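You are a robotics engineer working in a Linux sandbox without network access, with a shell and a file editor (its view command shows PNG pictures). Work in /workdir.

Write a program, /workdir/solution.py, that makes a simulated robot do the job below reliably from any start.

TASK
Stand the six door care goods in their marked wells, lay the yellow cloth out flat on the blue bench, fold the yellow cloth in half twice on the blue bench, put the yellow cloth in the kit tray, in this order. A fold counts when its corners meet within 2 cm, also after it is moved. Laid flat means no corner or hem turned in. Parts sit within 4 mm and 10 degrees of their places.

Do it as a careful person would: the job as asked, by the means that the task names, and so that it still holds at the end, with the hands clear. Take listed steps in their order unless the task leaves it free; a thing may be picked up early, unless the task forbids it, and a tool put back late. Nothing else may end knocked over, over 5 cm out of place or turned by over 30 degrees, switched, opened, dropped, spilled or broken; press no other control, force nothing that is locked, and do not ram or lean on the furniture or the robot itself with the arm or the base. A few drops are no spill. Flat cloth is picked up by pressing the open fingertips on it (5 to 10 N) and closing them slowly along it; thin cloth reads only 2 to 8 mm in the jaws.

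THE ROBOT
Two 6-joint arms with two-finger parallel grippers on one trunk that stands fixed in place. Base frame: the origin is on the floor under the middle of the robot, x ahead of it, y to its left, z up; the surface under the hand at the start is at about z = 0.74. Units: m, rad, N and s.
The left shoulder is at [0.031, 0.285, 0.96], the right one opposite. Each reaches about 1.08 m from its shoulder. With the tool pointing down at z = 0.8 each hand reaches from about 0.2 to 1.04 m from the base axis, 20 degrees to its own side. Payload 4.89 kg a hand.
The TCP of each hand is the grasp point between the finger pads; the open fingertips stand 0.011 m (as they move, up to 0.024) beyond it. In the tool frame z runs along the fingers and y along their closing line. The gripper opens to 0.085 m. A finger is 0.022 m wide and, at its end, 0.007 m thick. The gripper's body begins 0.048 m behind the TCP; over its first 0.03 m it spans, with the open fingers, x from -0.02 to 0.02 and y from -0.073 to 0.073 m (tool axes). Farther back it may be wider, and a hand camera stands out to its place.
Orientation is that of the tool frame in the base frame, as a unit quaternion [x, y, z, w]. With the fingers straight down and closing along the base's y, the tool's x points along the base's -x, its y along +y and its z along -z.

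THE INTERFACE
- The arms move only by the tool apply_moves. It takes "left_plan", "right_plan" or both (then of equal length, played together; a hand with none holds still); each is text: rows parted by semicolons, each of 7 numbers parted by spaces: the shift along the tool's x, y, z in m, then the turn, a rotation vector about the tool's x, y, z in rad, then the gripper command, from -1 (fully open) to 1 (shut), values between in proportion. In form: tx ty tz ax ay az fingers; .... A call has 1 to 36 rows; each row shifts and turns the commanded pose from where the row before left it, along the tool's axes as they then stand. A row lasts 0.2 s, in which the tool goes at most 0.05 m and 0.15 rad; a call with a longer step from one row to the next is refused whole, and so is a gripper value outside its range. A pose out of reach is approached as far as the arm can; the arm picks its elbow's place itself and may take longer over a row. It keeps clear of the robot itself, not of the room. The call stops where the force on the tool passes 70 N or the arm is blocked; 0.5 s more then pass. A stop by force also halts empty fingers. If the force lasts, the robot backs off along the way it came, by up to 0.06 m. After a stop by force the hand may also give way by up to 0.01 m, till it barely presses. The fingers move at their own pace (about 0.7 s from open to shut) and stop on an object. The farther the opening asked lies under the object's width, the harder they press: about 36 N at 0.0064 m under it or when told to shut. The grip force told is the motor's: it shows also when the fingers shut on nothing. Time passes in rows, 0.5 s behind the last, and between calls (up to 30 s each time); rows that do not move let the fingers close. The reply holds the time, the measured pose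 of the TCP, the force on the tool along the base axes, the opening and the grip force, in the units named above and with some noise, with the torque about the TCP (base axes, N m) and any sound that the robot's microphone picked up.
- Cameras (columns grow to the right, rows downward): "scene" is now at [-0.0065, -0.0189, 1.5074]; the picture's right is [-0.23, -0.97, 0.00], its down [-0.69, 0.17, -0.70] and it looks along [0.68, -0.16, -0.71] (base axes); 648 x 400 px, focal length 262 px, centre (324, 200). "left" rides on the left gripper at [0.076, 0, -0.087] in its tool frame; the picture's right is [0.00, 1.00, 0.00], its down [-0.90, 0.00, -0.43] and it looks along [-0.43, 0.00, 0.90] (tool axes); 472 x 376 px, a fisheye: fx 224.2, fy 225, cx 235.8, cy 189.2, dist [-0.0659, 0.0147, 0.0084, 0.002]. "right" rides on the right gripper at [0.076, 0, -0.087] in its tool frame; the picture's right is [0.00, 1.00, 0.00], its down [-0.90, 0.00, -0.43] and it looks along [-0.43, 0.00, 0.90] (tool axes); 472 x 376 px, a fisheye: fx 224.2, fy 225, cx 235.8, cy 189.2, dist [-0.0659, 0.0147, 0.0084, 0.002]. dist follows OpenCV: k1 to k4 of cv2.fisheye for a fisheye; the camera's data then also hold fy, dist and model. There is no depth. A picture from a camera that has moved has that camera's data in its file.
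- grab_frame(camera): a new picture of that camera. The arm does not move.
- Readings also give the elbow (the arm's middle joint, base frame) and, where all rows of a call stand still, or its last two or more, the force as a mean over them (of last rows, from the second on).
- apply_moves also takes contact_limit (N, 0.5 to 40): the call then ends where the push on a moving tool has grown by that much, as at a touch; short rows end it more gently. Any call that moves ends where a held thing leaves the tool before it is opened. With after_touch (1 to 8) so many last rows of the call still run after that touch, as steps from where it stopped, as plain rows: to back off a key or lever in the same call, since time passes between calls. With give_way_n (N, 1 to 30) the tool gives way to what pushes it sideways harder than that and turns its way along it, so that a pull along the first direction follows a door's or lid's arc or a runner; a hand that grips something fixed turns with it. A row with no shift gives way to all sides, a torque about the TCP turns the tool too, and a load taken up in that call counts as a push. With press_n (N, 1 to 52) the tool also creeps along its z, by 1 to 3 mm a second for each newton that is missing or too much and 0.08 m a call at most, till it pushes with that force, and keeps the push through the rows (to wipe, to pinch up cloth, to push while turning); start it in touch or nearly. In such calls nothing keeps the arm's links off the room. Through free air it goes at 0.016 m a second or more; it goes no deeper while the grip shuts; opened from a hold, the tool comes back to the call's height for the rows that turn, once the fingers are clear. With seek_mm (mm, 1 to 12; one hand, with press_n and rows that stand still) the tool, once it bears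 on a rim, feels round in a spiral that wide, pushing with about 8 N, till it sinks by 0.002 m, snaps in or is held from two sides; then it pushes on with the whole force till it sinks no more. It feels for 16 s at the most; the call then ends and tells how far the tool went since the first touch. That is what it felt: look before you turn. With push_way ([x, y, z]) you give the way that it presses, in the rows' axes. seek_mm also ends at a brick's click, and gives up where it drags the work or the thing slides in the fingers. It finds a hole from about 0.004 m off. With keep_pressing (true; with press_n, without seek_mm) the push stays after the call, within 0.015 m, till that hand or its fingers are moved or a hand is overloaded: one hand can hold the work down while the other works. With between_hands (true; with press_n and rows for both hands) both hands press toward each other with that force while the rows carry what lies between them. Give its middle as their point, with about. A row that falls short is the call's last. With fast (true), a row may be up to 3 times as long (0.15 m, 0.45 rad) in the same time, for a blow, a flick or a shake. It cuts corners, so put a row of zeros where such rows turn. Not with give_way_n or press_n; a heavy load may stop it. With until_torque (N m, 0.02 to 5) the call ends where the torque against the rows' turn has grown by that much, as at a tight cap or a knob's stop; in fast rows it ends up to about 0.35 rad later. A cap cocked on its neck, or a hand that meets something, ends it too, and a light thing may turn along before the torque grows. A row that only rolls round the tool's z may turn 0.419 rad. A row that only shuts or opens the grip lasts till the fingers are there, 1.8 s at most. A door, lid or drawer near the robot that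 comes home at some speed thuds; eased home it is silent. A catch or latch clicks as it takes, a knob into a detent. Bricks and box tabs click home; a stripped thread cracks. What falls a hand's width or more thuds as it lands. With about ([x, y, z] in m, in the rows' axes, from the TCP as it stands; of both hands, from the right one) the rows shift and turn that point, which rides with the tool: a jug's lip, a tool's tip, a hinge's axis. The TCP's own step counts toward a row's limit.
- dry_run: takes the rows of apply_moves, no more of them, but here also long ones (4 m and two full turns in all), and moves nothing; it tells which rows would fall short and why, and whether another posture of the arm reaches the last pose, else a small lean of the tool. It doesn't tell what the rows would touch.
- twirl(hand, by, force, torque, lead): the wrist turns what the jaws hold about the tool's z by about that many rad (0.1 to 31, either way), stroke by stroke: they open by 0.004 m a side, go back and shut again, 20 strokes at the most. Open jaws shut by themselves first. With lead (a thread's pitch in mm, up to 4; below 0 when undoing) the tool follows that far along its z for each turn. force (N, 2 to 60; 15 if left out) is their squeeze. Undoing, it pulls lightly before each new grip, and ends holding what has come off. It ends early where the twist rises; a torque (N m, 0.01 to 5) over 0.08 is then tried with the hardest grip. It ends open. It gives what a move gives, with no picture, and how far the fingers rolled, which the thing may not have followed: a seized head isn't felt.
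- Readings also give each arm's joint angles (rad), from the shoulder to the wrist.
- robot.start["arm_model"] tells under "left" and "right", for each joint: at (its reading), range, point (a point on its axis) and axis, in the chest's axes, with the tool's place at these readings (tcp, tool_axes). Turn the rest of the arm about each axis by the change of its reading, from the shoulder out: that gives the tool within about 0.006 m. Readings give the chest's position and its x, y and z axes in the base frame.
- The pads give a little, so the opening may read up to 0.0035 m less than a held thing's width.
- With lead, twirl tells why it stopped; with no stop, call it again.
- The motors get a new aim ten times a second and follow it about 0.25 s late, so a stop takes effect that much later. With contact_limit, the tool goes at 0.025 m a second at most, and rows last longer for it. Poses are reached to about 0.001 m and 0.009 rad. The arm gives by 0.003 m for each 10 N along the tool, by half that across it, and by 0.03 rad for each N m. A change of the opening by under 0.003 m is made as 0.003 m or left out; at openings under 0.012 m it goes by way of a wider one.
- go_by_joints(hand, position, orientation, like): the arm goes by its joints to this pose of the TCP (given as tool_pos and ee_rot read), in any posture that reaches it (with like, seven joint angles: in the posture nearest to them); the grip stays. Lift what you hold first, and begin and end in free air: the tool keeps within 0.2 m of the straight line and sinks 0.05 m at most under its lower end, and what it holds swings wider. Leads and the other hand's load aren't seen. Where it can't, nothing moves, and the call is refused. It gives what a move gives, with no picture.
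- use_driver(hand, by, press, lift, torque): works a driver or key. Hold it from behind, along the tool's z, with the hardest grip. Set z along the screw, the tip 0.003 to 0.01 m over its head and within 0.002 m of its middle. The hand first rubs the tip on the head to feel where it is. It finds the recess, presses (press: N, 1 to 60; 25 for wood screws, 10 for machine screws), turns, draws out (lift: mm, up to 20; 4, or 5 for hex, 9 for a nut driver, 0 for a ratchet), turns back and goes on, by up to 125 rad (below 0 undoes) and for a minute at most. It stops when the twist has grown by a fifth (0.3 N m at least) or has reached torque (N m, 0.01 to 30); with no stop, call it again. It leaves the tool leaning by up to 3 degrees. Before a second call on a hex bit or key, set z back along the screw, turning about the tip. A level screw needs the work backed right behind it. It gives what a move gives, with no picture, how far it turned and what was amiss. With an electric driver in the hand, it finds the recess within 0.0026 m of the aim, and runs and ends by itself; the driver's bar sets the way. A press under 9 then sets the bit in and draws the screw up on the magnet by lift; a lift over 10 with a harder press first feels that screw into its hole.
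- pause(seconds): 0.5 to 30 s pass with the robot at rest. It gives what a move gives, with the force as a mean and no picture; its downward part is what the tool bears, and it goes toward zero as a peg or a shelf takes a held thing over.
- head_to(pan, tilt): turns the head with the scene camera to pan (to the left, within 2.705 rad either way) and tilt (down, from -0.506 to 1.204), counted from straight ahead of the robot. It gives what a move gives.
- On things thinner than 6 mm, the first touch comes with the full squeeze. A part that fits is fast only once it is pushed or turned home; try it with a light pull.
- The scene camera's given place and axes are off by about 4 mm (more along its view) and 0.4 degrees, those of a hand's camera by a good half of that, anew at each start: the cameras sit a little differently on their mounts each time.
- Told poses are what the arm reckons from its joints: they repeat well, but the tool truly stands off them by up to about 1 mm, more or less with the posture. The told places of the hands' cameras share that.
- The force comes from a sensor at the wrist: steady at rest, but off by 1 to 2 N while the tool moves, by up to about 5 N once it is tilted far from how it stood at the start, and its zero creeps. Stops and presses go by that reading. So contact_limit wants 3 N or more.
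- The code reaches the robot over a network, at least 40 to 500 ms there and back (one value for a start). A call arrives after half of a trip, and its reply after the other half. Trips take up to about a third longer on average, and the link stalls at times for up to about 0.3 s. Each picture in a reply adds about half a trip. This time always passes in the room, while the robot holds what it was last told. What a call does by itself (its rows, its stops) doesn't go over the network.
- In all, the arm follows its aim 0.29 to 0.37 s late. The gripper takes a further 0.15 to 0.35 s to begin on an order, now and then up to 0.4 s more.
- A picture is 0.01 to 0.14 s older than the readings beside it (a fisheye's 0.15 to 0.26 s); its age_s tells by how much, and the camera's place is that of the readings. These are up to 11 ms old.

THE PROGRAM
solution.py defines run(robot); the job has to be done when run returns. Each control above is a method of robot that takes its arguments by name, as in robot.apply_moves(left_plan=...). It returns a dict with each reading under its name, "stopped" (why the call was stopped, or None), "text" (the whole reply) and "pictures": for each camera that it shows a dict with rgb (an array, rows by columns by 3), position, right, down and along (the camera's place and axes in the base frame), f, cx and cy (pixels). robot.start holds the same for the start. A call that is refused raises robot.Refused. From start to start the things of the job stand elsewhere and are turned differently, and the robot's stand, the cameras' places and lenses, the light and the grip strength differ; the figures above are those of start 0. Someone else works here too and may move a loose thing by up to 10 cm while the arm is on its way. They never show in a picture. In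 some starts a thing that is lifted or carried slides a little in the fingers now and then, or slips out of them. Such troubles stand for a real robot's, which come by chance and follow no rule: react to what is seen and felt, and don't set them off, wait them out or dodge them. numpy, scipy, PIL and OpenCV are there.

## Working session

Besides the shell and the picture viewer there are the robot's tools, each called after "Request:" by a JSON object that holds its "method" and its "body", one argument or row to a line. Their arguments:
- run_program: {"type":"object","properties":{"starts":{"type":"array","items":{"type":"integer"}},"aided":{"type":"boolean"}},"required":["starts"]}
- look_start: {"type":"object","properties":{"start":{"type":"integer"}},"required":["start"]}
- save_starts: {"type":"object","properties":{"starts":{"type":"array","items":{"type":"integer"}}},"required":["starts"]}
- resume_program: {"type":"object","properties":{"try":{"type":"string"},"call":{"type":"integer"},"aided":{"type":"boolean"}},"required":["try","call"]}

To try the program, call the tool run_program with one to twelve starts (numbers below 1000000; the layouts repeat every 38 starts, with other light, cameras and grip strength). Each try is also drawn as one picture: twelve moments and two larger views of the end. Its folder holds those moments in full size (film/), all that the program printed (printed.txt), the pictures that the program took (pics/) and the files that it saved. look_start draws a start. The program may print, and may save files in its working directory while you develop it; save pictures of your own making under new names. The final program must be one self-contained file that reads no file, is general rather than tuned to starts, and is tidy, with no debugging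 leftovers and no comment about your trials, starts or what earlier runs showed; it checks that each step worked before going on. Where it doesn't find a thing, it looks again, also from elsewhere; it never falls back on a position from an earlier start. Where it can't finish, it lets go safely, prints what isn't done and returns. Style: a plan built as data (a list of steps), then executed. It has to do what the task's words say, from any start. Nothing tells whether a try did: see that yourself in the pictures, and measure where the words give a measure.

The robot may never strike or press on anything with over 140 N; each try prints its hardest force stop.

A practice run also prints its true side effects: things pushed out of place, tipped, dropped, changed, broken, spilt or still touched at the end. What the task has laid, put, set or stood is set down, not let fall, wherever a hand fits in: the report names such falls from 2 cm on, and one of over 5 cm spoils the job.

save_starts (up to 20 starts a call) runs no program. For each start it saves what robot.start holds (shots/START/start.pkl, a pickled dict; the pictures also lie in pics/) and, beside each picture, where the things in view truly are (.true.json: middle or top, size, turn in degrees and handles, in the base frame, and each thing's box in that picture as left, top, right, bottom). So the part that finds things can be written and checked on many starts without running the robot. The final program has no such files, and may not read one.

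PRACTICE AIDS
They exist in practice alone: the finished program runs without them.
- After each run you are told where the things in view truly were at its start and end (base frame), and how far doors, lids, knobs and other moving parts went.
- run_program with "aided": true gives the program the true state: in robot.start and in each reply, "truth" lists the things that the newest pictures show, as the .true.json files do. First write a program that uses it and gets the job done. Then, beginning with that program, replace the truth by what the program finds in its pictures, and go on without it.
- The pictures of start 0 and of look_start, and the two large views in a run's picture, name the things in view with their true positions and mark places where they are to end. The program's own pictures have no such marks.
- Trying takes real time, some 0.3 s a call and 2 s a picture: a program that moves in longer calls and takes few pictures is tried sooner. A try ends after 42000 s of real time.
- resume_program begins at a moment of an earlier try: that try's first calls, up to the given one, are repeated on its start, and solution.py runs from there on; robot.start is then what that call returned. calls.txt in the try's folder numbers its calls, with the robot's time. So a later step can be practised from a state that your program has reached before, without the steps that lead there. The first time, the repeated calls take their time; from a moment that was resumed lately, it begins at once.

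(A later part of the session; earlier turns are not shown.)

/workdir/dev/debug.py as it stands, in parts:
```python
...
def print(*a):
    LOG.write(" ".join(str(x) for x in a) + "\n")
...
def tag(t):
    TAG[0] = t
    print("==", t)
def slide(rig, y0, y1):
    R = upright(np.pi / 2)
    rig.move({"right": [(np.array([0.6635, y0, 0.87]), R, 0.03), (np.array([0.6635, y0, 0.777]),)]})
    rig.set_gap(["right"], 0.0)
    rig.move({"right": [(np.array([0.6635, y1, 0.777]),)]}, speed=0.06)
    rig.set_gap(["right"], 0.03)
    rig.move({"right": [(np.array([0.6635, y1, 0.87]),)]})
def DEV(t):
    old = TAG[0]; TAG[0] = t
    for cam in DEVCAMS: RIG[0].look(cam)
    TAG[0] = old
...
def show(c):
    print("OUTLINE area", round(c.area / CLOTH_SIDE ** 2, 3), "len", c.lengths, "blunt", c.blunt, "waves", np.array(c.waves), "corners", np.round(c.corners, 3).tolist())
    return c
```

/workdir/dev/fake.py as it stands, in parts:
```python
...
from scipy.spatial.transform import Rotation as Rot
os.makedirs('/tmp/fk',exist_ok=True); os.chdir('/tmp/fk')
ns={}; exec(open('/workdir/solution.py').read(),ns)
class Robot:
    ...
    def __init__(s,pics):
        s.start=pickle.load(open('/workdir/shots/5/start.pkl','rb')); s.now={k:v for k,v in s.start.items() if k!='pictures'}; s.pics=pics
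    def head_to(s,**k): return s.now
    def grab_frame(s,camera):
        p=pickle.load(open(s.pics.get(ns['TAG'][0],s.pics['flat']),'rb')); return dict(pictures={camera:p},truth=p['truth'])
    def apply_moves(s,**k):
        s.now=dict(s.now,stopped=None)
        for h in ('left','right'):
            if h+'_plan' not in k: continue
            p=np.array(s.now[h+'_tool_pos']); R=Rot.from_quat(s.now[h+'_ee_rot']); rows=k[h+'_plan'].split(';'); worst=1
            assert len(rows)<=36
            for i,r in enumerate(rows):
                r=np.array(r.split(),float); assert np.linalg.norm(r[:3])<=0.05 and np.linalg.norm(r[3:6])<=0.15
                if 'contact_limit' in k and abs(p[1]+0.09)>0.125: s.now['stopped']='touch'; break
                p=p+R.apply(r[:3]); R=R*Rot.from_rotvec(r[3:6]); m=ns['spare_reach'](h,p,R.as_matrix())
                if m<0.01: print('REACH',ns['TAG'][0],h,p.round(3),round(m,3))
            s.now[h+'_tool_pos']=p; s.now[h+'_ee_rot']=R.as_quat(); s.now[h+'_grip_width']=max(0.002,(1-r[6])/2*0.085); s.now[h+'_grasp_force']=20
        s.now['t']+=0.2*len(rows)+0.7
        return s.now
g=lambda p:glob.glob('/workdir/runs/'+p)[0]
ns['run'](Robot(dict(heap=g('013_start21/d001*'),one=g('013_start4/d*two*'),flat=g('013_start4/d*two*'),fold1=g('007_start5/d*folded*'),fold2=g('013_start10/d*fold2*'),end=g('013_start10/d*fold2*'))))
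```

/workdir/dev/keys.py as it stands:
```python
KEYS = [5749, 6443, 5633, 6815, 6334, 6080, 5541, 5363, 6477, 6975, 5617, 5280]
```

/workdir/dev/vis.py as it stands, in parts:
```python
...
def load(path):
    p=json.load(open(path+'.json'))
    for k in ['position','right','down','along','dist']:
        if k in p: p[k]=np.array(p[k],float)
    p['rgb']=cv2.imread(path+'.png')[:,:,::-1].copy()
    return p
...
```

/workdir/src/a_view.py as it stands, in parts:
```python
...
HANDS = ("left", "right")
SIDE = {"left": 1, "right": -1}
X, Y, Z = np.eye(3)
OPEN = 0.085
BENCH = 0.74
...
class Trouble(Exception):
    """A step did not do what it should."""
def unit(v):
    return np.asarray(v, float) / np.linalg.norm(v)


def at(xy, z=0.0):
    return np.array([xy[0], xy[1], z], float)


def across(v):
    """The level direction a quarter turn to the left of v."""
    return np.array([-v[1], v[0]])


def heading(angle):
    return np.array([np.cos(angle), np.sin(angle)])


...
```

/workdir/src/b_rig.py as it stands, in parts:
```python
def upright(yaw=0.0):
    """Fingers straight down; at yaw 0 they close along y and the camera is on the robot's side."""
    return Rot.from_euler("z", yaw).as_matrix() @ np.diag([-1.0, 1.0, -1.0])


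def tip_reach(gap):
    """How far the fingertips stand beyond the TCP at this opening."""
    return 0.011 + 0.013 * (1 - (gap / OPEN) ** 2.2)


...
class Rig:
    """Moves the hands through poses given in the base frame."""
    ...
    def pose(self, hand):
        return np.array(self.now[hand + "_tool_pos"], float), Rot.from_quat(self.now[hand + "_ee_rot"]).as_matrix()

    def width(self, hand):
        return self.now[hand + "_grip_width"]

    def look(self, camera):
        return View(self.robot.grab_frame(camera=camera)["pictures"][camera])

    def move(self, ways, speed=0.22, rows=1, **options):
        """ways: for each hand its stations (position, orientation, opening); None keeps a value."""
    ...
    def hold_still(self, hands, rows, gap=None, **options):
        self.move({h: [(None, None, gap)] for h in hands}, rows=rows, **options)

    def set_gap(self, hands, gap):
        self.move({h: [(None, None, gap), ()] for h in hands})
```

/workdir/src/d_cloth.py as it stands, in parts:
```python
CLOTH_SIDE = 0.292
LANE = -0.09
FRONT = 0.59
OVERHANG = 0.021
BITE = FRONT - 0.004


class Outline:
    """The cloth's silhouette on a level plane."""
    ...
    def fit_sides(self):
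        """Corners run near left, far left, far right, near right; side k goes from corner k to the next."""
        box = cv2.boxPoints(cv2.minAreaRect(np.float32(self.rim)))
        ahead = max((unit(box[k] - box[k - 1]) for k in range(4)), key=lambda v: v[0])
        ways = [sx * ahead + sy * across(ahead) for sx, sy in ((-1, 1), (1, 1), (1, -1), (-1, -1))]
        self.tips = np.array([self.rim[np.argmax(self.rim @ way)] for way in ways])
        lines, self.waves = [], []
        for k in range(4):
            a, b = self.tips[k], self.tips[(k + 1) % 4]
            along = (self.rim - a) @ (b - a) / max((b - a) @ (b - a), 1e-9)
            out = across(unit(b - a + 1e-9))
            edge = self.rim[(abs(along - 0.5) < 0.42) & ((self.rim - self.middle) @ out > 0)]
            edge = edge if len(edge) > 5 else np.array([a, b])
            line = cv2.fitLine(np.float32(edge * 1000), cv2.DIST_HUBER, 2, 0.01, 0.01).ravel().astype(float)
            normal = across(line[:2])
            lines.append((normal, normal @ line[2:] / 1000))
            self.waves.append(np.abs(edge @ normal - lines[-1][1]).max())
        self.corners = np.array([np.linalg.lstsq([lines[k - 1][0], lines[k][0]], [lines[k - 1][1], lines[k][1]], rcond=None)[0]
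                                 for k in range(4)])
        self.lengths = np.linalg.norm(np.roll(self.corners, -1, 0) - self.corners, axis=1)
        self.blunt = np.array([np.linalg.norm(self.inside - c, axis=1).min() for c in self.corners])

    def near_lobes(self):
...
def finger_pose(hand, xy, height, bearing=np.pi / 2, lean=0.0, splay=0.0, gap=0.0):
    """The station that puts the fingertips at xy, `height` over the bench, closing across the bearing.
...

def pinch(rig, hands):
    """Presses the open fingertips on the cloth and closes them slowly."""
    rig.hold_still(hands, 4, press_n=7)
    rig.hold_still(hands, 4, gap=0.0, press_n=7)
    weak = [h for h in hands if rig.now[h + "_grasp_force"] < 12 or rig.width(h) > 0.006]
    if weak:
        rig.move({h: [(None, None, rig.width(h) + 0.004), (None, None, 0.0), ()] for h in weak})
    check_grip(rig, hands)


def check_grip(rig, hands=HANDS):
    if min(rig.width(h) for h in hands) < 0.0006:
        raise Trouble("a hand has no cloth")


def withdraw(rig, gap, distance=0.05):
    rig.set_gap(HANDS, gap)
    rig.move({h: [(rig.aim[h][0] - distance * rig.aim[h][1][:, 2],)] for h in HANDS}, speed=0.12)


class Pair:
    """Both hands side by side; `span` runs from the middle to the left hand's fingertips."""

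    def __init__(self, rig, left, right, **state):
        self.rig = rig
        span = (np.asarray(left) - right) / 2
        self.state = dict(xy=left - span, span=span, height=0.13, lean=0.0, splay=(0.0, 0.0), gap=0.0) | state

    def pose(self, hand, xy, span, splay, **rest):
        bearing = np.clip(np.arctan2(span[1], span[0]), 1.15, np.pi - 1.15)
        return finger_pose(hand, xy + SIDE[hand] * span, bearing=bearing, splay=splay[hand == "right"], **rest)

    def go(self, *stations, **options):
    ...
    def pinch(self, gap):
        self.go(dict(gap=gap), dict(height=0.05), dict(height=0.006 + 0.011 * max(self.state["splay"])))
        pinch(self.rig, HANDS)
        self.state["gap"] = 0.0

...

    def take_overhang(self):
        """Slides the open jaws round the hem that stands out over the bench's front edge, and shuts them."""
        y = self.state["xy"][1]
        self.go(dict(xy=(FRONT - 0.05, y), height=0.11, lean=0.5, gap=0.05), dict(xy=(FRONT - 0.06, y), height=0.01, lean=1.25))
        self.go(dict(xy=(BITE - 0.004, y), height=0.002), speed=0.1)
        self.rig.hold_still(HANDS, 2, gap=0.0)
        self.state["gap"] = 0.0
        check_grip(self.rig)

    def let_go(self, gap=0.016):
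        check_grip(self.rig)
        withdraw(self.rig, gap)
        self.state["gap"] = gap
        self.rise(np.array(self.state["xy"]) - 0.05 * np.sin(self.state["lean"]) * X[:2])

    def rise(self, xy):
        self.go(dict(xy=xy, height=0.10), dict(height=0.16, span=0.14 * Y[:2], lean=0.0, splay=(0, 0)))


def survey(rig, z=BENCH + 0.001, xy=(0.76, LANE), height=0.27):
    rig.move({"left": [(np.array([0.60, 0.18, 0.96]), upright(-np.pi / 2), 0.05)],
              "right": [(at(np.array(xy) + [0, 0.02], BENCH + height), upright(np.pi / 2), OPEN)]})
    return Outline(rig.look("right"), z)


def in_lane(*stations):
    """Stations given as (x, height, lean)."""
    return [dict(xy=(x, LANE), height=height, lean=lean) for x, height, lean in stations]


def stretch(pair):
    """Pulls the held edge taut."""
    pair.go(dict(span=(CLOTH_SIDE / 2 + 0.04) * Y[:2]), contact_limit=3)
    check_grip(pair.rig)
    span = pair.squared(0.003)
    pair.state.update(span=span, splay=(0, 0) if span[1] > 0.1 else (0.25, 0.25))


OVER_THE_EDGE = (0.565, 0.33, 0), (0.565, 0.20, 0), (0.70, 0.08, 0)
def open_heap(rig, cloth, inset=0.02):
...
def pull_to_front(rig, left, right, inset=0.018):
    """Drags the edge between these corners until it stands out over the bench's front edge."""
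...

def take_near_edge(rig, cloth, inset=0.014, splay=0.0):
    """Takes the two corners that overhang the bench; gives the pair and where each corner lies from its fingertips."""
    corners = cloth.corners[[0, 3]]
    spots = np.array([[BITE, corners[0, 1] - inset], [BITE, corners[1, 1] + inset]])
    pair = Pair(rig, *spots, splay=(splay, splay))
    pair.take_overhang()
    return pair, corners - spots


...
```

View /workdir/pics/m.png

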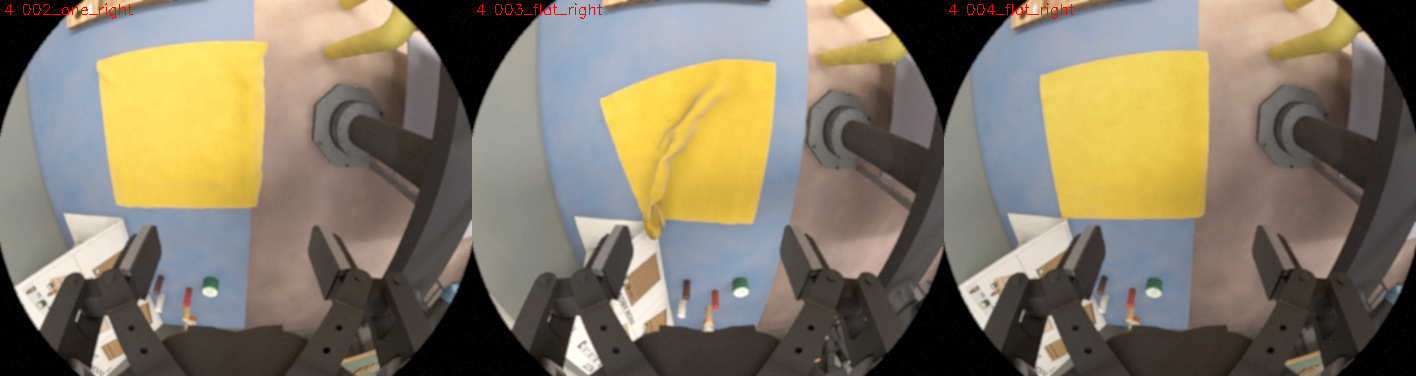

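```bash
cd /workdir; grep -h "out of reach" runs/016_start4/log.txt | cut -c150-520; cat dev/keys.py | cut -c1-300; cat dev/exp10.py | head -60; cat dev/rep.py
```

```text
ght hand out of reach, approached as far as the arm can': 'row 12 (row 12: joint 4 at its end (1 is at the shoulder); short by 0.005 m and 0.035 rad)'} (7s)
KEYS = [5749, 6443, 5633, 6815, 6334, 6080, 5541, 5363, 6477, 6975, 5617, 5280]
def show(c):
    print("OUTLINE area", round(c.area / CLOTH_SIDE ** 2, 3), "len", c.lengths, "blunt", c.blunt, "waves", np.array(c.waves), "corners", c.corners.tolist() and np.round(c.corners, 3).tolist())
    return c
def attempt(rig, name, step, z=BENCH + 0.001):
    for n in range(3):
        tag(name)
        c = show(survey(rig, z))
        try:
            return step(c)
        except Trouble as e:
            print("TROUBLE", name, e)
            if max(rig.pose(h)[0][2] for h in HANDS) > 0.80:
                raise
            rig.set_gap(HANDS, 0.04)
            rig.move({h: [(rig.aim[h][0] + 0.1 * Z,), (rig.aim[h][0] + [0, 0.05 * SIDE[h], 0.15],)] for h in HANDS})
    raise Trouble("gave up")
def run(robot):
    rig = Rig(robot)
    key = round(robot.start["left_tool_pos"][0] * 1e4)
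    k = KEYS.index(key) if key in KEYS else 0
    inset = [0.015, 0.028][k % 2]; gap = [0.045, 0.055][k // 2 % 2]
    print("VARIANT", k, inset, gap)
    robot.head_to(pan=-0.1, tilt=0.65)
    try:
        slide(rig, -0.33, -0.43)
        attempt(rig, "heap", lambda c: open_heap(rig, c, inset), 0.75)
        attempt(rig, "one", lambda c: relay(rig, c, True))
        tag("two"); c = show(survey(rig))
        if c.area < 0.93 * CLOTH_SIDE ** 2 or c.blunt.max() > 0.015:
            attempt(rig, "twob", lambda c: relay(rig, c, False))
        attempt(rig, "flat", lambda c: first_fold(rig, c, gap))
        pair, held = attempt(rig, "fold1", lambda c: second_fold(rig, c, gap), 0.746)
        tag("fold2"); show(survey(rig, 0.75, (0.68, LANE), 0.2))
        slide(rig, -0.427, -0.327)
        stow(rig, pair, held, (0.762, -0.33))
        tag("end"); show(survey(rig, 0.756, (0.76, -0.33), 0.2))
    except Trouble as e:
        print("FAILED", e); rig.look("scene")
    except Exception:
        print(traceback.format_exc())
import sys,glob,re,numpy as np
# rep.py RUN : corner gaps per stage
for d in sorted(glob.glob(f'/workdir/runs/{sys.argv[1]}_start*'),key=lambda d:int(d.split('start')[-1])):
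    out=[]
    for l in open(d+'/log.txt'):
        if l.startswith('VARIANT'): out.append(l.strip()[8:])
        m=re.match(r'CLOTH (\S+) (\[\[.*\]\]) (\S+) (\S+)',l)
        if m:
            t=m[1]; K=np.array(eval(m[2])); D=lambda i,j:np.linalg.norm(K[i]-K[j])*1000
            if t.startswith('fold1'):
                a=min([(D(0,3),D(1,2)),(D(0,1),D(3,2))],key=max); out.append(f"{t}:{a[0]:.0f},{a[1]:.0f}")
            elif t.startswith('fold2') or t.startswith('end'):
                out.append(f"{t}:{max(D(i,j) for i in range(4) for j in range(4)):.0f}/{max(np.linalg.norm(K[i,:2]-K[j,:2])*1000 for i in range(4) for j in range(4)):.0f}")
            elif t!='heap': out.append(f"{t}:{m[4]}")
        if l.startswith(('TROUBLE','FAILED','Traceback')): out.append('<'+l.strip()[:110]+'>')
    print(d.split('start')[-1],' '.join(out))
```

```bash
cd /workdir; python - <<'E'
import pickle
s=pickle.load(open('shots/5/start.pkl','rb'))
print(s['arm_model']['right']); print([k for k in s if k!='pictures'])
E
```

```text
{'at': [-0.01868, 0.20508, 0.0, 1.62647, 1.83102, 1.57097, -0.01868], 'range': [[-2.96706, 2.96706], [-1.65806, 1.95477], [0.0, 0.0], [0.03491, 2.86234], [-1.15192, 4.76475], [-2.96706, 2.96706], [-3.05433, 3.05433]], 'point': [[0.06, -0.42, 0.0], [0.0626, -0.282, 0.0], [0.0626, -0.282, 0.0], [0.1466, -0.4146, 0.4161], [0.5253, -0.4217, 0.3151], [0.5277, -0.2948, 0.3151], [0.6277, -0.2966, 0.215]], 'axis': [[0.0, 0.0, 1.0], [0.0188, 0.9998, 0.0], [0.0, 0.0, 0.0], [0.0188, 0.9998, 0.0], [-0.0188, -0.9998, 0.0], [-0.9998, 0.0188, 0.0004], [-0.0004, -0.0001, -1.0]], 'slides': [False, False, False, False, False, False, False], 'tcp': [0.6276, -0.2966, 0.073], 'tool_axes': [[-1.0, 0.0002, 0.0004], [0.0002, 1.0, -0.0001], [-0.0004, -0.0001, -1.0]]}
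['stopped', 'text', 't', 'left_tool_pos', 'left_ee_rot', 'left_force', 'left_wrist_torque', 'left_grip_width', 'left_grasp_force', 'left_joint angles', 'left_elbow', 'right_tool_pos', 'right_ee_rot', 'right_force', 'right_wrist_torque', 'right_grip_width', 'right_grasp_force', 'right_joint angles', 'right_elbow', 'chest position', 'chest axes', 'head pan, tilt', 'arm_model']
```

```bash
cd /workdir; cat > dev/kin.py <<'E'
import numpy as np
from scipy.spatial.transform import Rotation as Rot
class Arm:
    def __init__(s,start,h):
        m=start['arm_model'][h]; s.at=np.array(m['at']); s.rng=np.array(m['range']); s.pt=np.array(m['point'])+[0,0,0.96]; s.ax=np.array(m['axis'],float)
        s.tcp=np.array(m['tcp'])+[0,0,0.96]; s.R0=np.array(m['tool_axes']).T; s.q=s.at.copy(); s.idx=[0,1,3,4,5,6]
    def fk(s,q):
        R=np.eye(3); t=np.zeros(3); P=[]; A=[]
        for i in s.idx:
            p=R@s.pt[i]+t; a=R@s.ax[i]/np.linalg.norm(s.ax[i]); P.append(p); A.append(a)
            D=Rot.from_rotvec(a*(q[i]-s.at[i])).as_matrix(); R=D@R; t=D@(t-p)+p
        return R@s.tcp+t,R@s.R0,np.array(P),np.array(A)
    def ik(s,p,R):
        q=s.q.copy()
        for _ in range(12):
            pp,RR,P,A=s.fk(q); e=np.r_[p-pp,Rot.from_matrix(R@RR.T).as_rotvec()]
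            if abs(e).max()<1e-4: break
            J=np.vstack([np.cross(A,pp-P).T,A.T]); q[s.idx]+=np.clip(np.linalg.solve(J.T@J+1e-5*np.eye(6),J.T@e),-.3,.3)
        s.q=q; s.P=np.vstack([P,pp-RR[:,2]*0.075]); s.tool=(pp,RR)
        room=np.minimum(q-s.rng[:,0],s.rng[:,1]-q)[s.idx]
        return abs(e).max(),room.min(),s.idx[int(room.argmin())]
    def balls(s):
        P=s.P; out=[]
        for a,b,r in ((P[2],P[3],0.045),(P[3],P[4],0.045),(P[4],P[5],0.045),(P[5],P[6],0.038)):
            out+=[(*(a+(b-a)*u),r) for u in np.linspace(0,1,9)]
        p,R=s.tool; out.append((*(p+R@[0.076,0,-0.095]),0.025))
        return np.array(out)
def gap(a,b):
    A,B=a.balls(),b.balls(); return (np.linalg.norm(A[:,None,:3]-B[None,:,:3],axis=2)-A[:,3:]-B[:,3]).min()
E
python - <<'E'
s=open('dev/fake.py').read()
s=s.replace("os.makedirs('/tmp/fk'","sys.path.insert(0,'/workdir/dev'); import kin\nos.makedirs('/tmp/fk'")
s=s.replace("s.pics=pics\n","s.pics=pics\n        s.arm={h:kin.Arm(s.start,h) for h in ('left','right')}\n        for h,a in s.arm.items(): a.ik(a.tcp,a.R0)\n")
a=s.index("        s.now=dict(s.now,stopped=None)"); b=s.index("        s.now['t']+=")
s=s[:a]+'''        s.now=dict(s.now,stopped=None); hs=[h for h in ('left','right') if h+'_plan' in k]; warn={}
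        for rows in zip(*[k[h+'_plan'].split(';') for h in hs]):
            if 'contact_limit' in k and len(hs)==2 and abs(s.now['left_tool_pos'][1]-s.now['right_tool_pos'][1])>0.25: s.now['stopped']='touch'; break
            for h,r in zip(hs,rows):
                p=np.array(s.now[h+'_tool_pos']); R=Rot.from_quat(s.now[h+'_ee_rot'])
                r=np.array(r.split(),float); assert np.linalg.norm(r[:3])<=0.05 and np.linalg.norm(r[3:6])<=0.15
                p=p+R.apply(r[:3]); R=R*Rot.from_rotvec(r[3:6]); m=ns['spare_reach'](h,p,R.as_matrix()); e,room,j=s.arm[h].ik(p,R.as_matrix())
                if m<0.008: warn['REACH'+h]=min(warn.get('REACH'+h,(9,)),(round(m,3),p.round(3).tolist()))
                if room<0.03: warn['JOINT'+h]=min(warn.get('JOINT'+h,(9,)),(round(room,3),j,p.round(3).tolist()))
                s.now[h+'_tool_pos']=p; s.now[h+'_ee_rot']=R.as_quat(); s.now[h+'_grip_width']=max(0.002,(1-r[6])/2*0.085); s.now[h+'_grasp_force']=20
            d=kin.gap(*s.arm.values())
            if d<0.03: warn['ARMS']=min(warn.get('ARMS',(9,)),(round(d,3),np.round(s.now['left_tool_pos'],3).tolist(),np.round(s.now['right_tool_pos'],3).tolist()))
        for w,v in warn.items(): print(ns['TAG'][0],w,*v)
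        rows=k[hs[0]+'_plan'].split(';'); assert len(rows)<=36
'''+s[b:]
s=s.replace("one=g('013_start4/d*two*'),flat=g('013_start4/d*two*'),fold1=g('007_start5/d*folded*'),fold2=g('013_start10/d*fold2*')","one=g('013_start4/d*two*'),flat=g('013_start4/d*two*'),fold1=g('016_start4/d*fold1*'),fold2=g('016_start4/d*fold2_right*')")
open('dev/fake.py','w').write(s)
E
python dev/fake.py
```

```text
one JOINTright -0.048 4 [0.511, -0.214, 0.756]
one JOINTright -0.005 4 [0.528, -0.214, 0.754]
flat JOINTright -0.048 4 [0.511, -0.214, 0.756]
flat JOINTright -0.005 4 [0.528, -0.214, 0.754]
```

```bash
cd /workdir; python - <<'E'
s=open('src/d_cloth.py').read()
s=s.replace("OVERHANG = 0.021\nBITE = FRONT - 0.004","OVERHANG = 0.02\nBITE = FRONT - 0.003\nHEM = FRONT + 0.012")
s=s.replace('''        self.blunt = np.array([np.linalg.norm(self.inside - c, axis=1).min() for c in self.corners])
''','''        self.ends = np.array([self.rim[np.argmin(np.linalg.norm(self.rim - c, axis=1))] for c in self.corners])
        self.blunt = np.linalg.norm(self.ends - self.corners, axis=1)

    def lies_flat(self):
        return self.area > 0.985 * CLOTH_SIDE ** 2 and self.lengths.min() > CLOTH_SIDE - 0.008 and self.blunt.max() < 0.011
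''')
a=s.index("def pinch(rig"); b=s.index("def check_grip")
s=s[:a]+'''def pinch(rig, hands):
    """Presses the open fingertips on the cloth and closes them slowly."""
    rig.hold_still(hands, 4, press_n=7)
    rig.hold_still(hands, 4, gap=0.0, press_n=7)
    firm_up(rig, hands)


def scoop(rig, stations):
    """Lifts the hem that overhangs the bench with the lower finger and shuts the jaws on it.

    stations(x, height, gap) gives each hand's station at that hem.
    """
    def go(*steps, **options):
        poses = [stations(*step) for step in steps]
        rig.move({h: [pose[h] for pose in poses] for h in poses[0]}, **options)
        return list(poses[0])

    go((FRONT - 0.04, 0.07, 0.05), (FRONT - 0.04, 0.0, 0.05))
    go((BITE + 0.009, -0.002, 0.05), speed=0.1)
    go((BITE + 0.009, 0.02, 0.05), speed=0.06)
    firm_up(rig, go((BITE, 0.003, 0.0), (BITE, 0.003, 0.0), rows=3))


def firm_up(rig, hands):
    """Grips anew where the squeeze is weak or a fold stands on edge between the pads."""
    weak = [h for h in hands if rig.now[h + "_grasp_force"] < 12 or rig.width(h) > 0.006]
    if weak:
        rig.move({h: [(None, None, rig.width(h) + 0.004), (None, None, 0.0)] for h in weak})
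    check_grip(rig, hands)


'''+s[b:]
a=s.index("    def take_overhang"); b=s.index("    def let_go")
s=s[:a]+'''    def take_overhang(self):
        y = self.state["xy"][1]
        self.go(dict(xy=(FRONT - 0.03, y), height=0.13, lean=0.5, gap=0.05))

        def stations(x, height, gap):
            self.state.update(xy=(x, y), height=height, gap=gap, lean=SIDEWAYS)
            return {h: self.pose(h, **self.state) for h in HANDS}

        scoop(self.rig, stations)
        self.go(dict(xy=(FRONT - 0.01, y), height=0.03))

'''+s[b:]
s=s.replace("HEM = FRONT + 0.012","HEM = FRONT + 0.012\nSIDEWAYS = 1.15")
a=s.index("def take_near_edge")
s=s[:a]+'''def push_to_front(rig, cloth):
    """Pushes a folded cloth by its far edge until the near edge stands out over the bench's front edge."""
    for _ in range(3):
        near, far = cloth.corners[[0, 3]], cloth.corners[1:3]
        if near[:, 0].max() < FRONT - OVERHANG + 0.007:
            return cloth
        line = unit(far[0] - far[1])
        yaw, turn = np.arctan2(-line[0], line[1]), np.arctan2(*(near[0] - near[1]))
        start = far.mean(0) - 0.025 * across(line)
        goal = far.mean(0) + (FRONT - OVERHANG - near[:, 0].mean() + 0.009) * X[:2]
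        low = BENCH + tip_reach(OPEN) + 0.002
        rig.move({"right": [(at(start, low + 0.06), upright(yaw), OPEN)]})
        rig.move({"right": [(at(start, low),)]}, speed=0.1)
        rig.move({"right": [(at(goal, low), upright(yaw + turn))]}, speed=0.04)
        rig.move({"right": [(at(goal + 0.015 * X[:2], low + 0.005),), (at(goal + 0.015 * X[:2], low + 0.07),)]})
        cloth = survey(rig, BENCH + 0.004, (0.62, cloth.middle[1]), 0.22)
        if DEV: show(cloth)
    return cloth


def take_near_edge(rig, cloth, inset=0.014, splay=0.0):
    """Takes the two corners that overhang the bench."""
    left, right = cloth.ends[[0, 3], 1]
    pair = Pair(rig, (BITE, left - inset), (BITE, right + inset), splay=(splay, splay))
    pair.take_overhang()
    return pair


def lift_near_edge(rig, cloth):
    pull_to_front(rig, *cloth.ends[[0, 3]])
    cloth = survey(rig, xy=(0.62, LANE))
    if DEV: show(cloth)
    pair = take_near_edge(rig, cloth)
    pair.go(*in_lane((0.60, 0.09, 0.9), (0.70, 0.33, 0.0)))
    if pair.state["span"][1] < CLOTH_SIDE / 2 - 0.02:
        stretch(pair)
    check_grip(rig)
    return pair


def draw_out(rig, cloth):
    pair = lift_near_edge(rig, cloth)
    pair.go(*in_lane(*OVER_THE_EDGE, (0.85, 0.07, 0.0), (0.87, 0.03, 0.05)), speed=0.18)
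    check_grip(rig)
    rig.set_gap(HANDS, 0.016)
    pair.state["gap"] = 0.016
    pair.go(*in_lane((0.908, 0.018, 0.25)), speed=0.08)
    pair.go(dict(gap=0.04, height=0.04))
    pair.rise((0.86, LANE))


def first_fold(rig, cloth):
    pair = lift_near_edge(rig, cloth)
    bite, crease = BITE - FRONT + OVERHANG, HEM + CLOTH_SIDE / 2
    pair.go(*in_lane(*OVER_THE_EDGE, (0.80, 0.055, 0)), speed=0.18)
    pair.go(*in_lane((HEM + CLOTH_SIDE - bite - 0.015, 0.05, 0)), speed=0.1)
    pair.go(*in_lane((crease + 0.07, 0.10, 0.2), (crease, 0.12, 0.45)), speed=0.12)
    ys = LANE + np.array([1, -1]) * CLOTH_SIDE / 2
    left, right = (Outline(rig.look(h), BENCH, (0.55, 0.68, y - 0.06, y + 0.06)).corners[k] for h, y, k in zip(HANDS, ys, (0, 3)))
    if DEV: print("BELOW", left, right)
    line = unit(left - right)
    goal = (left + right) / 2 - bite * across(line)
    pair.go(dict(xy=goal + [0.055, 0], height=0.062, lean=0.8, span=line * np.linalg.norm(pair.state["span"])),
            dict(xy=goal + [0.002, 0], height=0.017, lean=1.1), speed=0.1)
    pair.let_go(0.012)


def second_fold(rig, cloth, gap=0.045):
    cloth = push_to_front(rig, cloth)
    near, far = cloth.corners[[0, 3]].mean(0), cloth.corners[1:3].mean(0) - 0.01 * X[:2]
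    near = np.array([BITE, near[1] - 0.018])

    def clamp(xy, height, gap=0.0, lean=SIDEWAYS, turn=0.0):
        return finger_pose("left", xy, height, np.pi / 2 - turn, lean, gap=gap)

    def nip(xy, height, gap=0.0, lean=0.0, turn=0.0):
        return finger_pose("right", xy, height, np.pi - turn, lean, gap=gap)

    rig.move({"left": [clamp(near - [0.04, -0.08], 0.15, 0.05, 0.5), clamp(near - [0.045, 0], 0.07, 0.05)],
              "right": [nip(far + [0.04, 0], 0.2, gap, turn=np.pi / 4), nip(far, 0.06, gap)]})
    scoop(rig, lambda x, height, gap: {"left": clamp((x, near[1]), height, gap)})
    rig.move({"right": [nip(far, 0.007, gap)]}, speed=0.1)
    pinch(rig, ["right"])
    half, middle, skew = (far[0] - near[0]) / 2 + 0.001, (near + far) / 2, (far[1] - near[1]) / 2
    end = HEM + CLOTH_SIDE / 2 - 0.035
    quarter = np.pi / 2
    way = [(middle - 0.006 * X[:2], 0.03, 0, SIDEWAYS, 0), (middle, 0.17, 0, SIDEWAYS, 0), ((0.60, LANE), 0.17, quarter / 2, SIDEWAYS, 0),
           ((0.55, LANE), 0.17, quarter, SIDEWAYS, 0), ((0.55, LANE), 0.095, quarter, SIDEWAYS, 0), ((0.62, LANE), 0.05, quarter, 1.05, -0.3),
           ((end - 0.02, LANE), 0.022, quarter, 0.9, -0.5), ((end, LANE), 0.016, quarter, 0.9, -0.5)]
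    ways = {"left": [], "right": []}
    for xy, height, turn, tilt, lean in way:
        arm = half * heading(-turn) + skew * (1 - turn / quarter) * heading(quarter - turn) - 0.016 * lean * X[:2]
        ways["left"].append(clamp(xy - arm, height + 0.006, lean=tilt, turn=turn))
        ways["right"].append(nip(xy + arm, height, lean=lean, turn=turn))
    rig.move({h: w[:4] for h, w in ways.items()}, speed=0.13)
    check_grip(rig)
    if DEV: DEV("hang2")
    rig.move({h: w[4:] for h, w in ways.items()}, speed=0.13)
    check_grip(rig)
    withdraw(rig, 0.014, 0.05)
    rig.move({h: [(rig.aim[h][0] + 0.1 * Z,)] for h in HANDS})


def stow(rig, cloth, bay):
    pair = take_near_edge(rig, push_to_front(rig, cloth), splay=0.2)
    y = pair.state["xy"][1]
    pair.go(dict(xy=(0.60, y), height=0.07, lean=0.9), dict(xy=(0.68, y), height=0.2, lean=0.6, splay=(0.38, 0.02)), speed=0.15)
    x, y = bay
    pair.go(dict(xy=(x + 0.02, y)), dict(xy=(x + 0.08, y), height=0.18), speed=0.15)
    pair.go(dict(xy=(x + 0.08, y), height=0.15), dict(xy=(x + 0.04, y), height=0.11), dict(xy=(x - 0.025, y), height=0.048),
            dict(xy=(x - 0.055, y), height=0.022), speed=0.13)
    check_grip(rig)
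    withdraw(rig, 0.02, 0.07)
    pair.go(dict(xy=(0.66, -0.2), height=0.18, span=0.12 * Y[:2], lean=0.3, splay=(0.1, 0), gap=0.02))
'''
s=s.replace("        span = (np.asarray(left) - right) / 2\n        self.state = dict(xy=left - span,","        span = (np.asarray(left) - right) / 2\n        self.state = dict(xy=np.asarray(left) - span,")
open('src/d_cloth.py','w').write(s)
E
cat > dev/exp13.py <<'E'
DEVCAMS = ["left"]
def recover(rig):
    if any(0.0006 < rig.width(h) < 0.011 for h in HANDS):
        rig.move({h: [(rig.aim[h][0] + [-0.005, 0, 0.04],)] for h in HANDS})
        a, b = (rig.aim[h][0][:2] for h in HANDS)
        pair = Pair(rig, a, b, splay=(0.3, 0.3))
        pair.go(dict(xy=(0.70, LANE), height=0.33, span=max(0.07, pair.state["span"][1]) * Y[:2]), *in_lane(*OVER_THE_EDGE, (0.87, 0.03, 0.15)))
        pair.let_go(0.04)
    else:
        rig.set_gap(HANDS, 0.04)
        rig.move({h: [(rig.aim[h][0] - 0.03 * rig.aim[h][1][:, 2],), (rig.aim[h][0] + [0, 0.03 * SIDE[h], 0.12],)] for h in HANDS})
def run(robot):
    rig = Rig(robot)
    key = round(robot.start["left_tool_pos"][0] * 1e4)
    k = KEYS.index(key) if key in KEYS else 0
    inset = [0.02, 0.035][k % 2]
    print("VARIANT", k, inset)
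    robot.head_to(pan=-0.1, tilt=0.65)
    try:
        slide(rig, -0.33, -0.43)
        for n in range(5):
            tag(f"r{n}" if n else "heap"); c = show(survey(rig, 0.741 if n else 0.75))
            if c.lies_flat() or n == 4: break
            try:
                if np.linalg.norm(c.ends[0] - c.ends[3]) < 0.19 or c.area < 0.55 * CLOTH_SIDE ** 2:
                    open_heap(rig, c, inset)
                else:
                    tag(f"g{n}"); draw_out(rig, c)
            except Trouble as e:
                print("TROUBLE", e); recover(rig)
        if c.area < 0.9 * CLOTH_SIDE ** 2: raise Trouble("not flat")
        tag("gf1"); first_fold(rig, c)
        tag("fold1"); c = show(survey(rig, 0.744, (0.65, LANE)))
        tag("fold1p"); second_fold(rig, c)
        tag("fold2"); c = show(survey(rig, 0.746, (0.63, LANE), 0.2))
        slide(rig, -0.427, -0.327)
        tag("fold2p"); stow(rig, c, (0.762, -0.33))
        tag("end"); show(survey(rig, 0.756, (0.76, -0.33), 0.2))
    except Trouble as e:
        print("FAILED", e); tag("gfail"); rig.look("scene")
    except Exception:
        print(traceback.format_exc())
E
sed -i "s/s.pics.get(ns\['TAG'\]\[0\],s.pics\['flat'\])/s.pics.get(ns['TAG'][0].rstrip('p'),s.pics['flat'])/; s/one=g('013_start4\/d\*two\*')/r1=g('013_start13\/d*two*')/" dev/fake.py
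cat src/a_view.py src/b_rig.py src/d_cloth.py dev/debug.py dev/keys.py dev/exp13.py > solution.py; python dev/fake.py; grep -v "^  t=\|^CLOTH" /tmp/fk/log.txt | cut -c1-150 | tail -30
```

```text
VARIANT 2 0.02
== heap
OUTLINE area 0.962 len [0.2862 0.2894 0.2813 0.2833] blunt [0.006  0.0043 0.002  0.0006] waves [0.0018 0.0024 0.0013 0.002 ] corners [[0.604, 0.058], 
== g0
OUTLINE area 1.014 len [0.2932 0.2977 0.2901 0.2901] blunt [0.0059 0.0051 0.0022 0.0006] waves [0.0011 0.0032 0.0008 0.0023] corners [[0.6, 0.063], [0
== r1
OUTLINE area 0.927 len [0.2573 0.2859 0.2813 0.2926] blunt [0.0057 0.0027 0.0011 0.0033] waves [0.0014 0.0147 0.143  0.0039] corners [[0.598, 0.068], 
== g1
OUTLINE area 1.014 len [0.2932 0.2977 0.2901 0.2901] blunt [0.0059 0.0051 0.0022 0.0006] waves [0.0011 0.0032 0.0008 0.0023] corners [[0.6, 0.063], [0
== r2
OUTLINE area 1.014 len [0.2932 0.2977 0.2901 0.2901] blunt [0.0059 0.0051 0.0022 0.0006] waves [0.0011 0.0032 0.0008 0.0023] corners [[0.6, 0.063], [0
== gf1
OUTLINE area 1.014 len [0.2932 0.2977 0.2901 0.2901] blunt [0.0059 0.0051 0.0022 0.0006] waves [0.0011 0.0032 0.0008 0.0023] corners [[0.6, 0.063], [0
BELOW [0.6022 0.0625] [ 0.5983 -0.229 ]
== fold1
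OUTLINE area 0.488 len [0.144  0.3021 0.1322 0.2947] blunt [0.0068 0.0004 0.0017 0.0036] waves [0.0056 0.001  0.0018 0.004 ] corners [[0.581, 0.077], 
== fold1p
OUTLINE area 0.488 len [0.144  0.3021 0.1322 0.2947] blunt [0.0068 0.0004 0.0017 0.0036] waves [0.0056 0.001  0.0018 0.004 ] corners [[0.581, 0.077], 
OUTLINE area 0.488 len [0.144  0.3021 0.1322 0.2947] blunt [0.0068 0.0004 0.0017 0.0036] waves [0.0056 0.001  0.0018 0.004 ] corners [[0.581, 0.077], 
OUTLINE area 0.488 len [0.144  0.3021 0.1322 0.2947] blunt [0.0068 0.0004 0.0017 0.0036] waves [0.0056 0.001  0.0018 0.004 ] corners [[0.581, 0.077], 
== fold2
OUTLINE area 0.263 len [0.1526 0.1558 0.1459 0.1426] blunt [0.0071 0.0039 0.0097 0.0012] waves [0.0041 0.0019 0.0025 0.0058] corners [[0.594, 0.006], 
== fold2p
OUTLINE area 0.267 len [0.1536 0.1573 0.1473 0.1432] blunt [0.0071 0.0042 0.0097 0.0012] waves [0.0044 0.0013 0.0025 0.0053] corners [[0.594, 0.006], 
OUTLINE area 0.267 len [0.1536 0.1573 0.1473 0.1432] blunt [0.0071 0.0042 0.0097 0.0012] waves [0.0044 0.0013 0.0025 0.0053] corners [[0.594, 0.006], 
OUTLINE area 0.267 len [0.1536 0.1573 0.1473 0.1432] blunt [0.0071 0.0042 0.0097 0.0012] waves [0.0044 0.0013 0.0025 0.0053] corners [[0.594, 0.006], 
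== end
OUTLINE area 0.252 len [0.144  0.1537 0.1494 0.1437] blunt [0.0169 0.0037 0.0148 0.0022] waves [0.0063 0.0119 0.0013 0.0022] corners [[0.586, -0.016],
```

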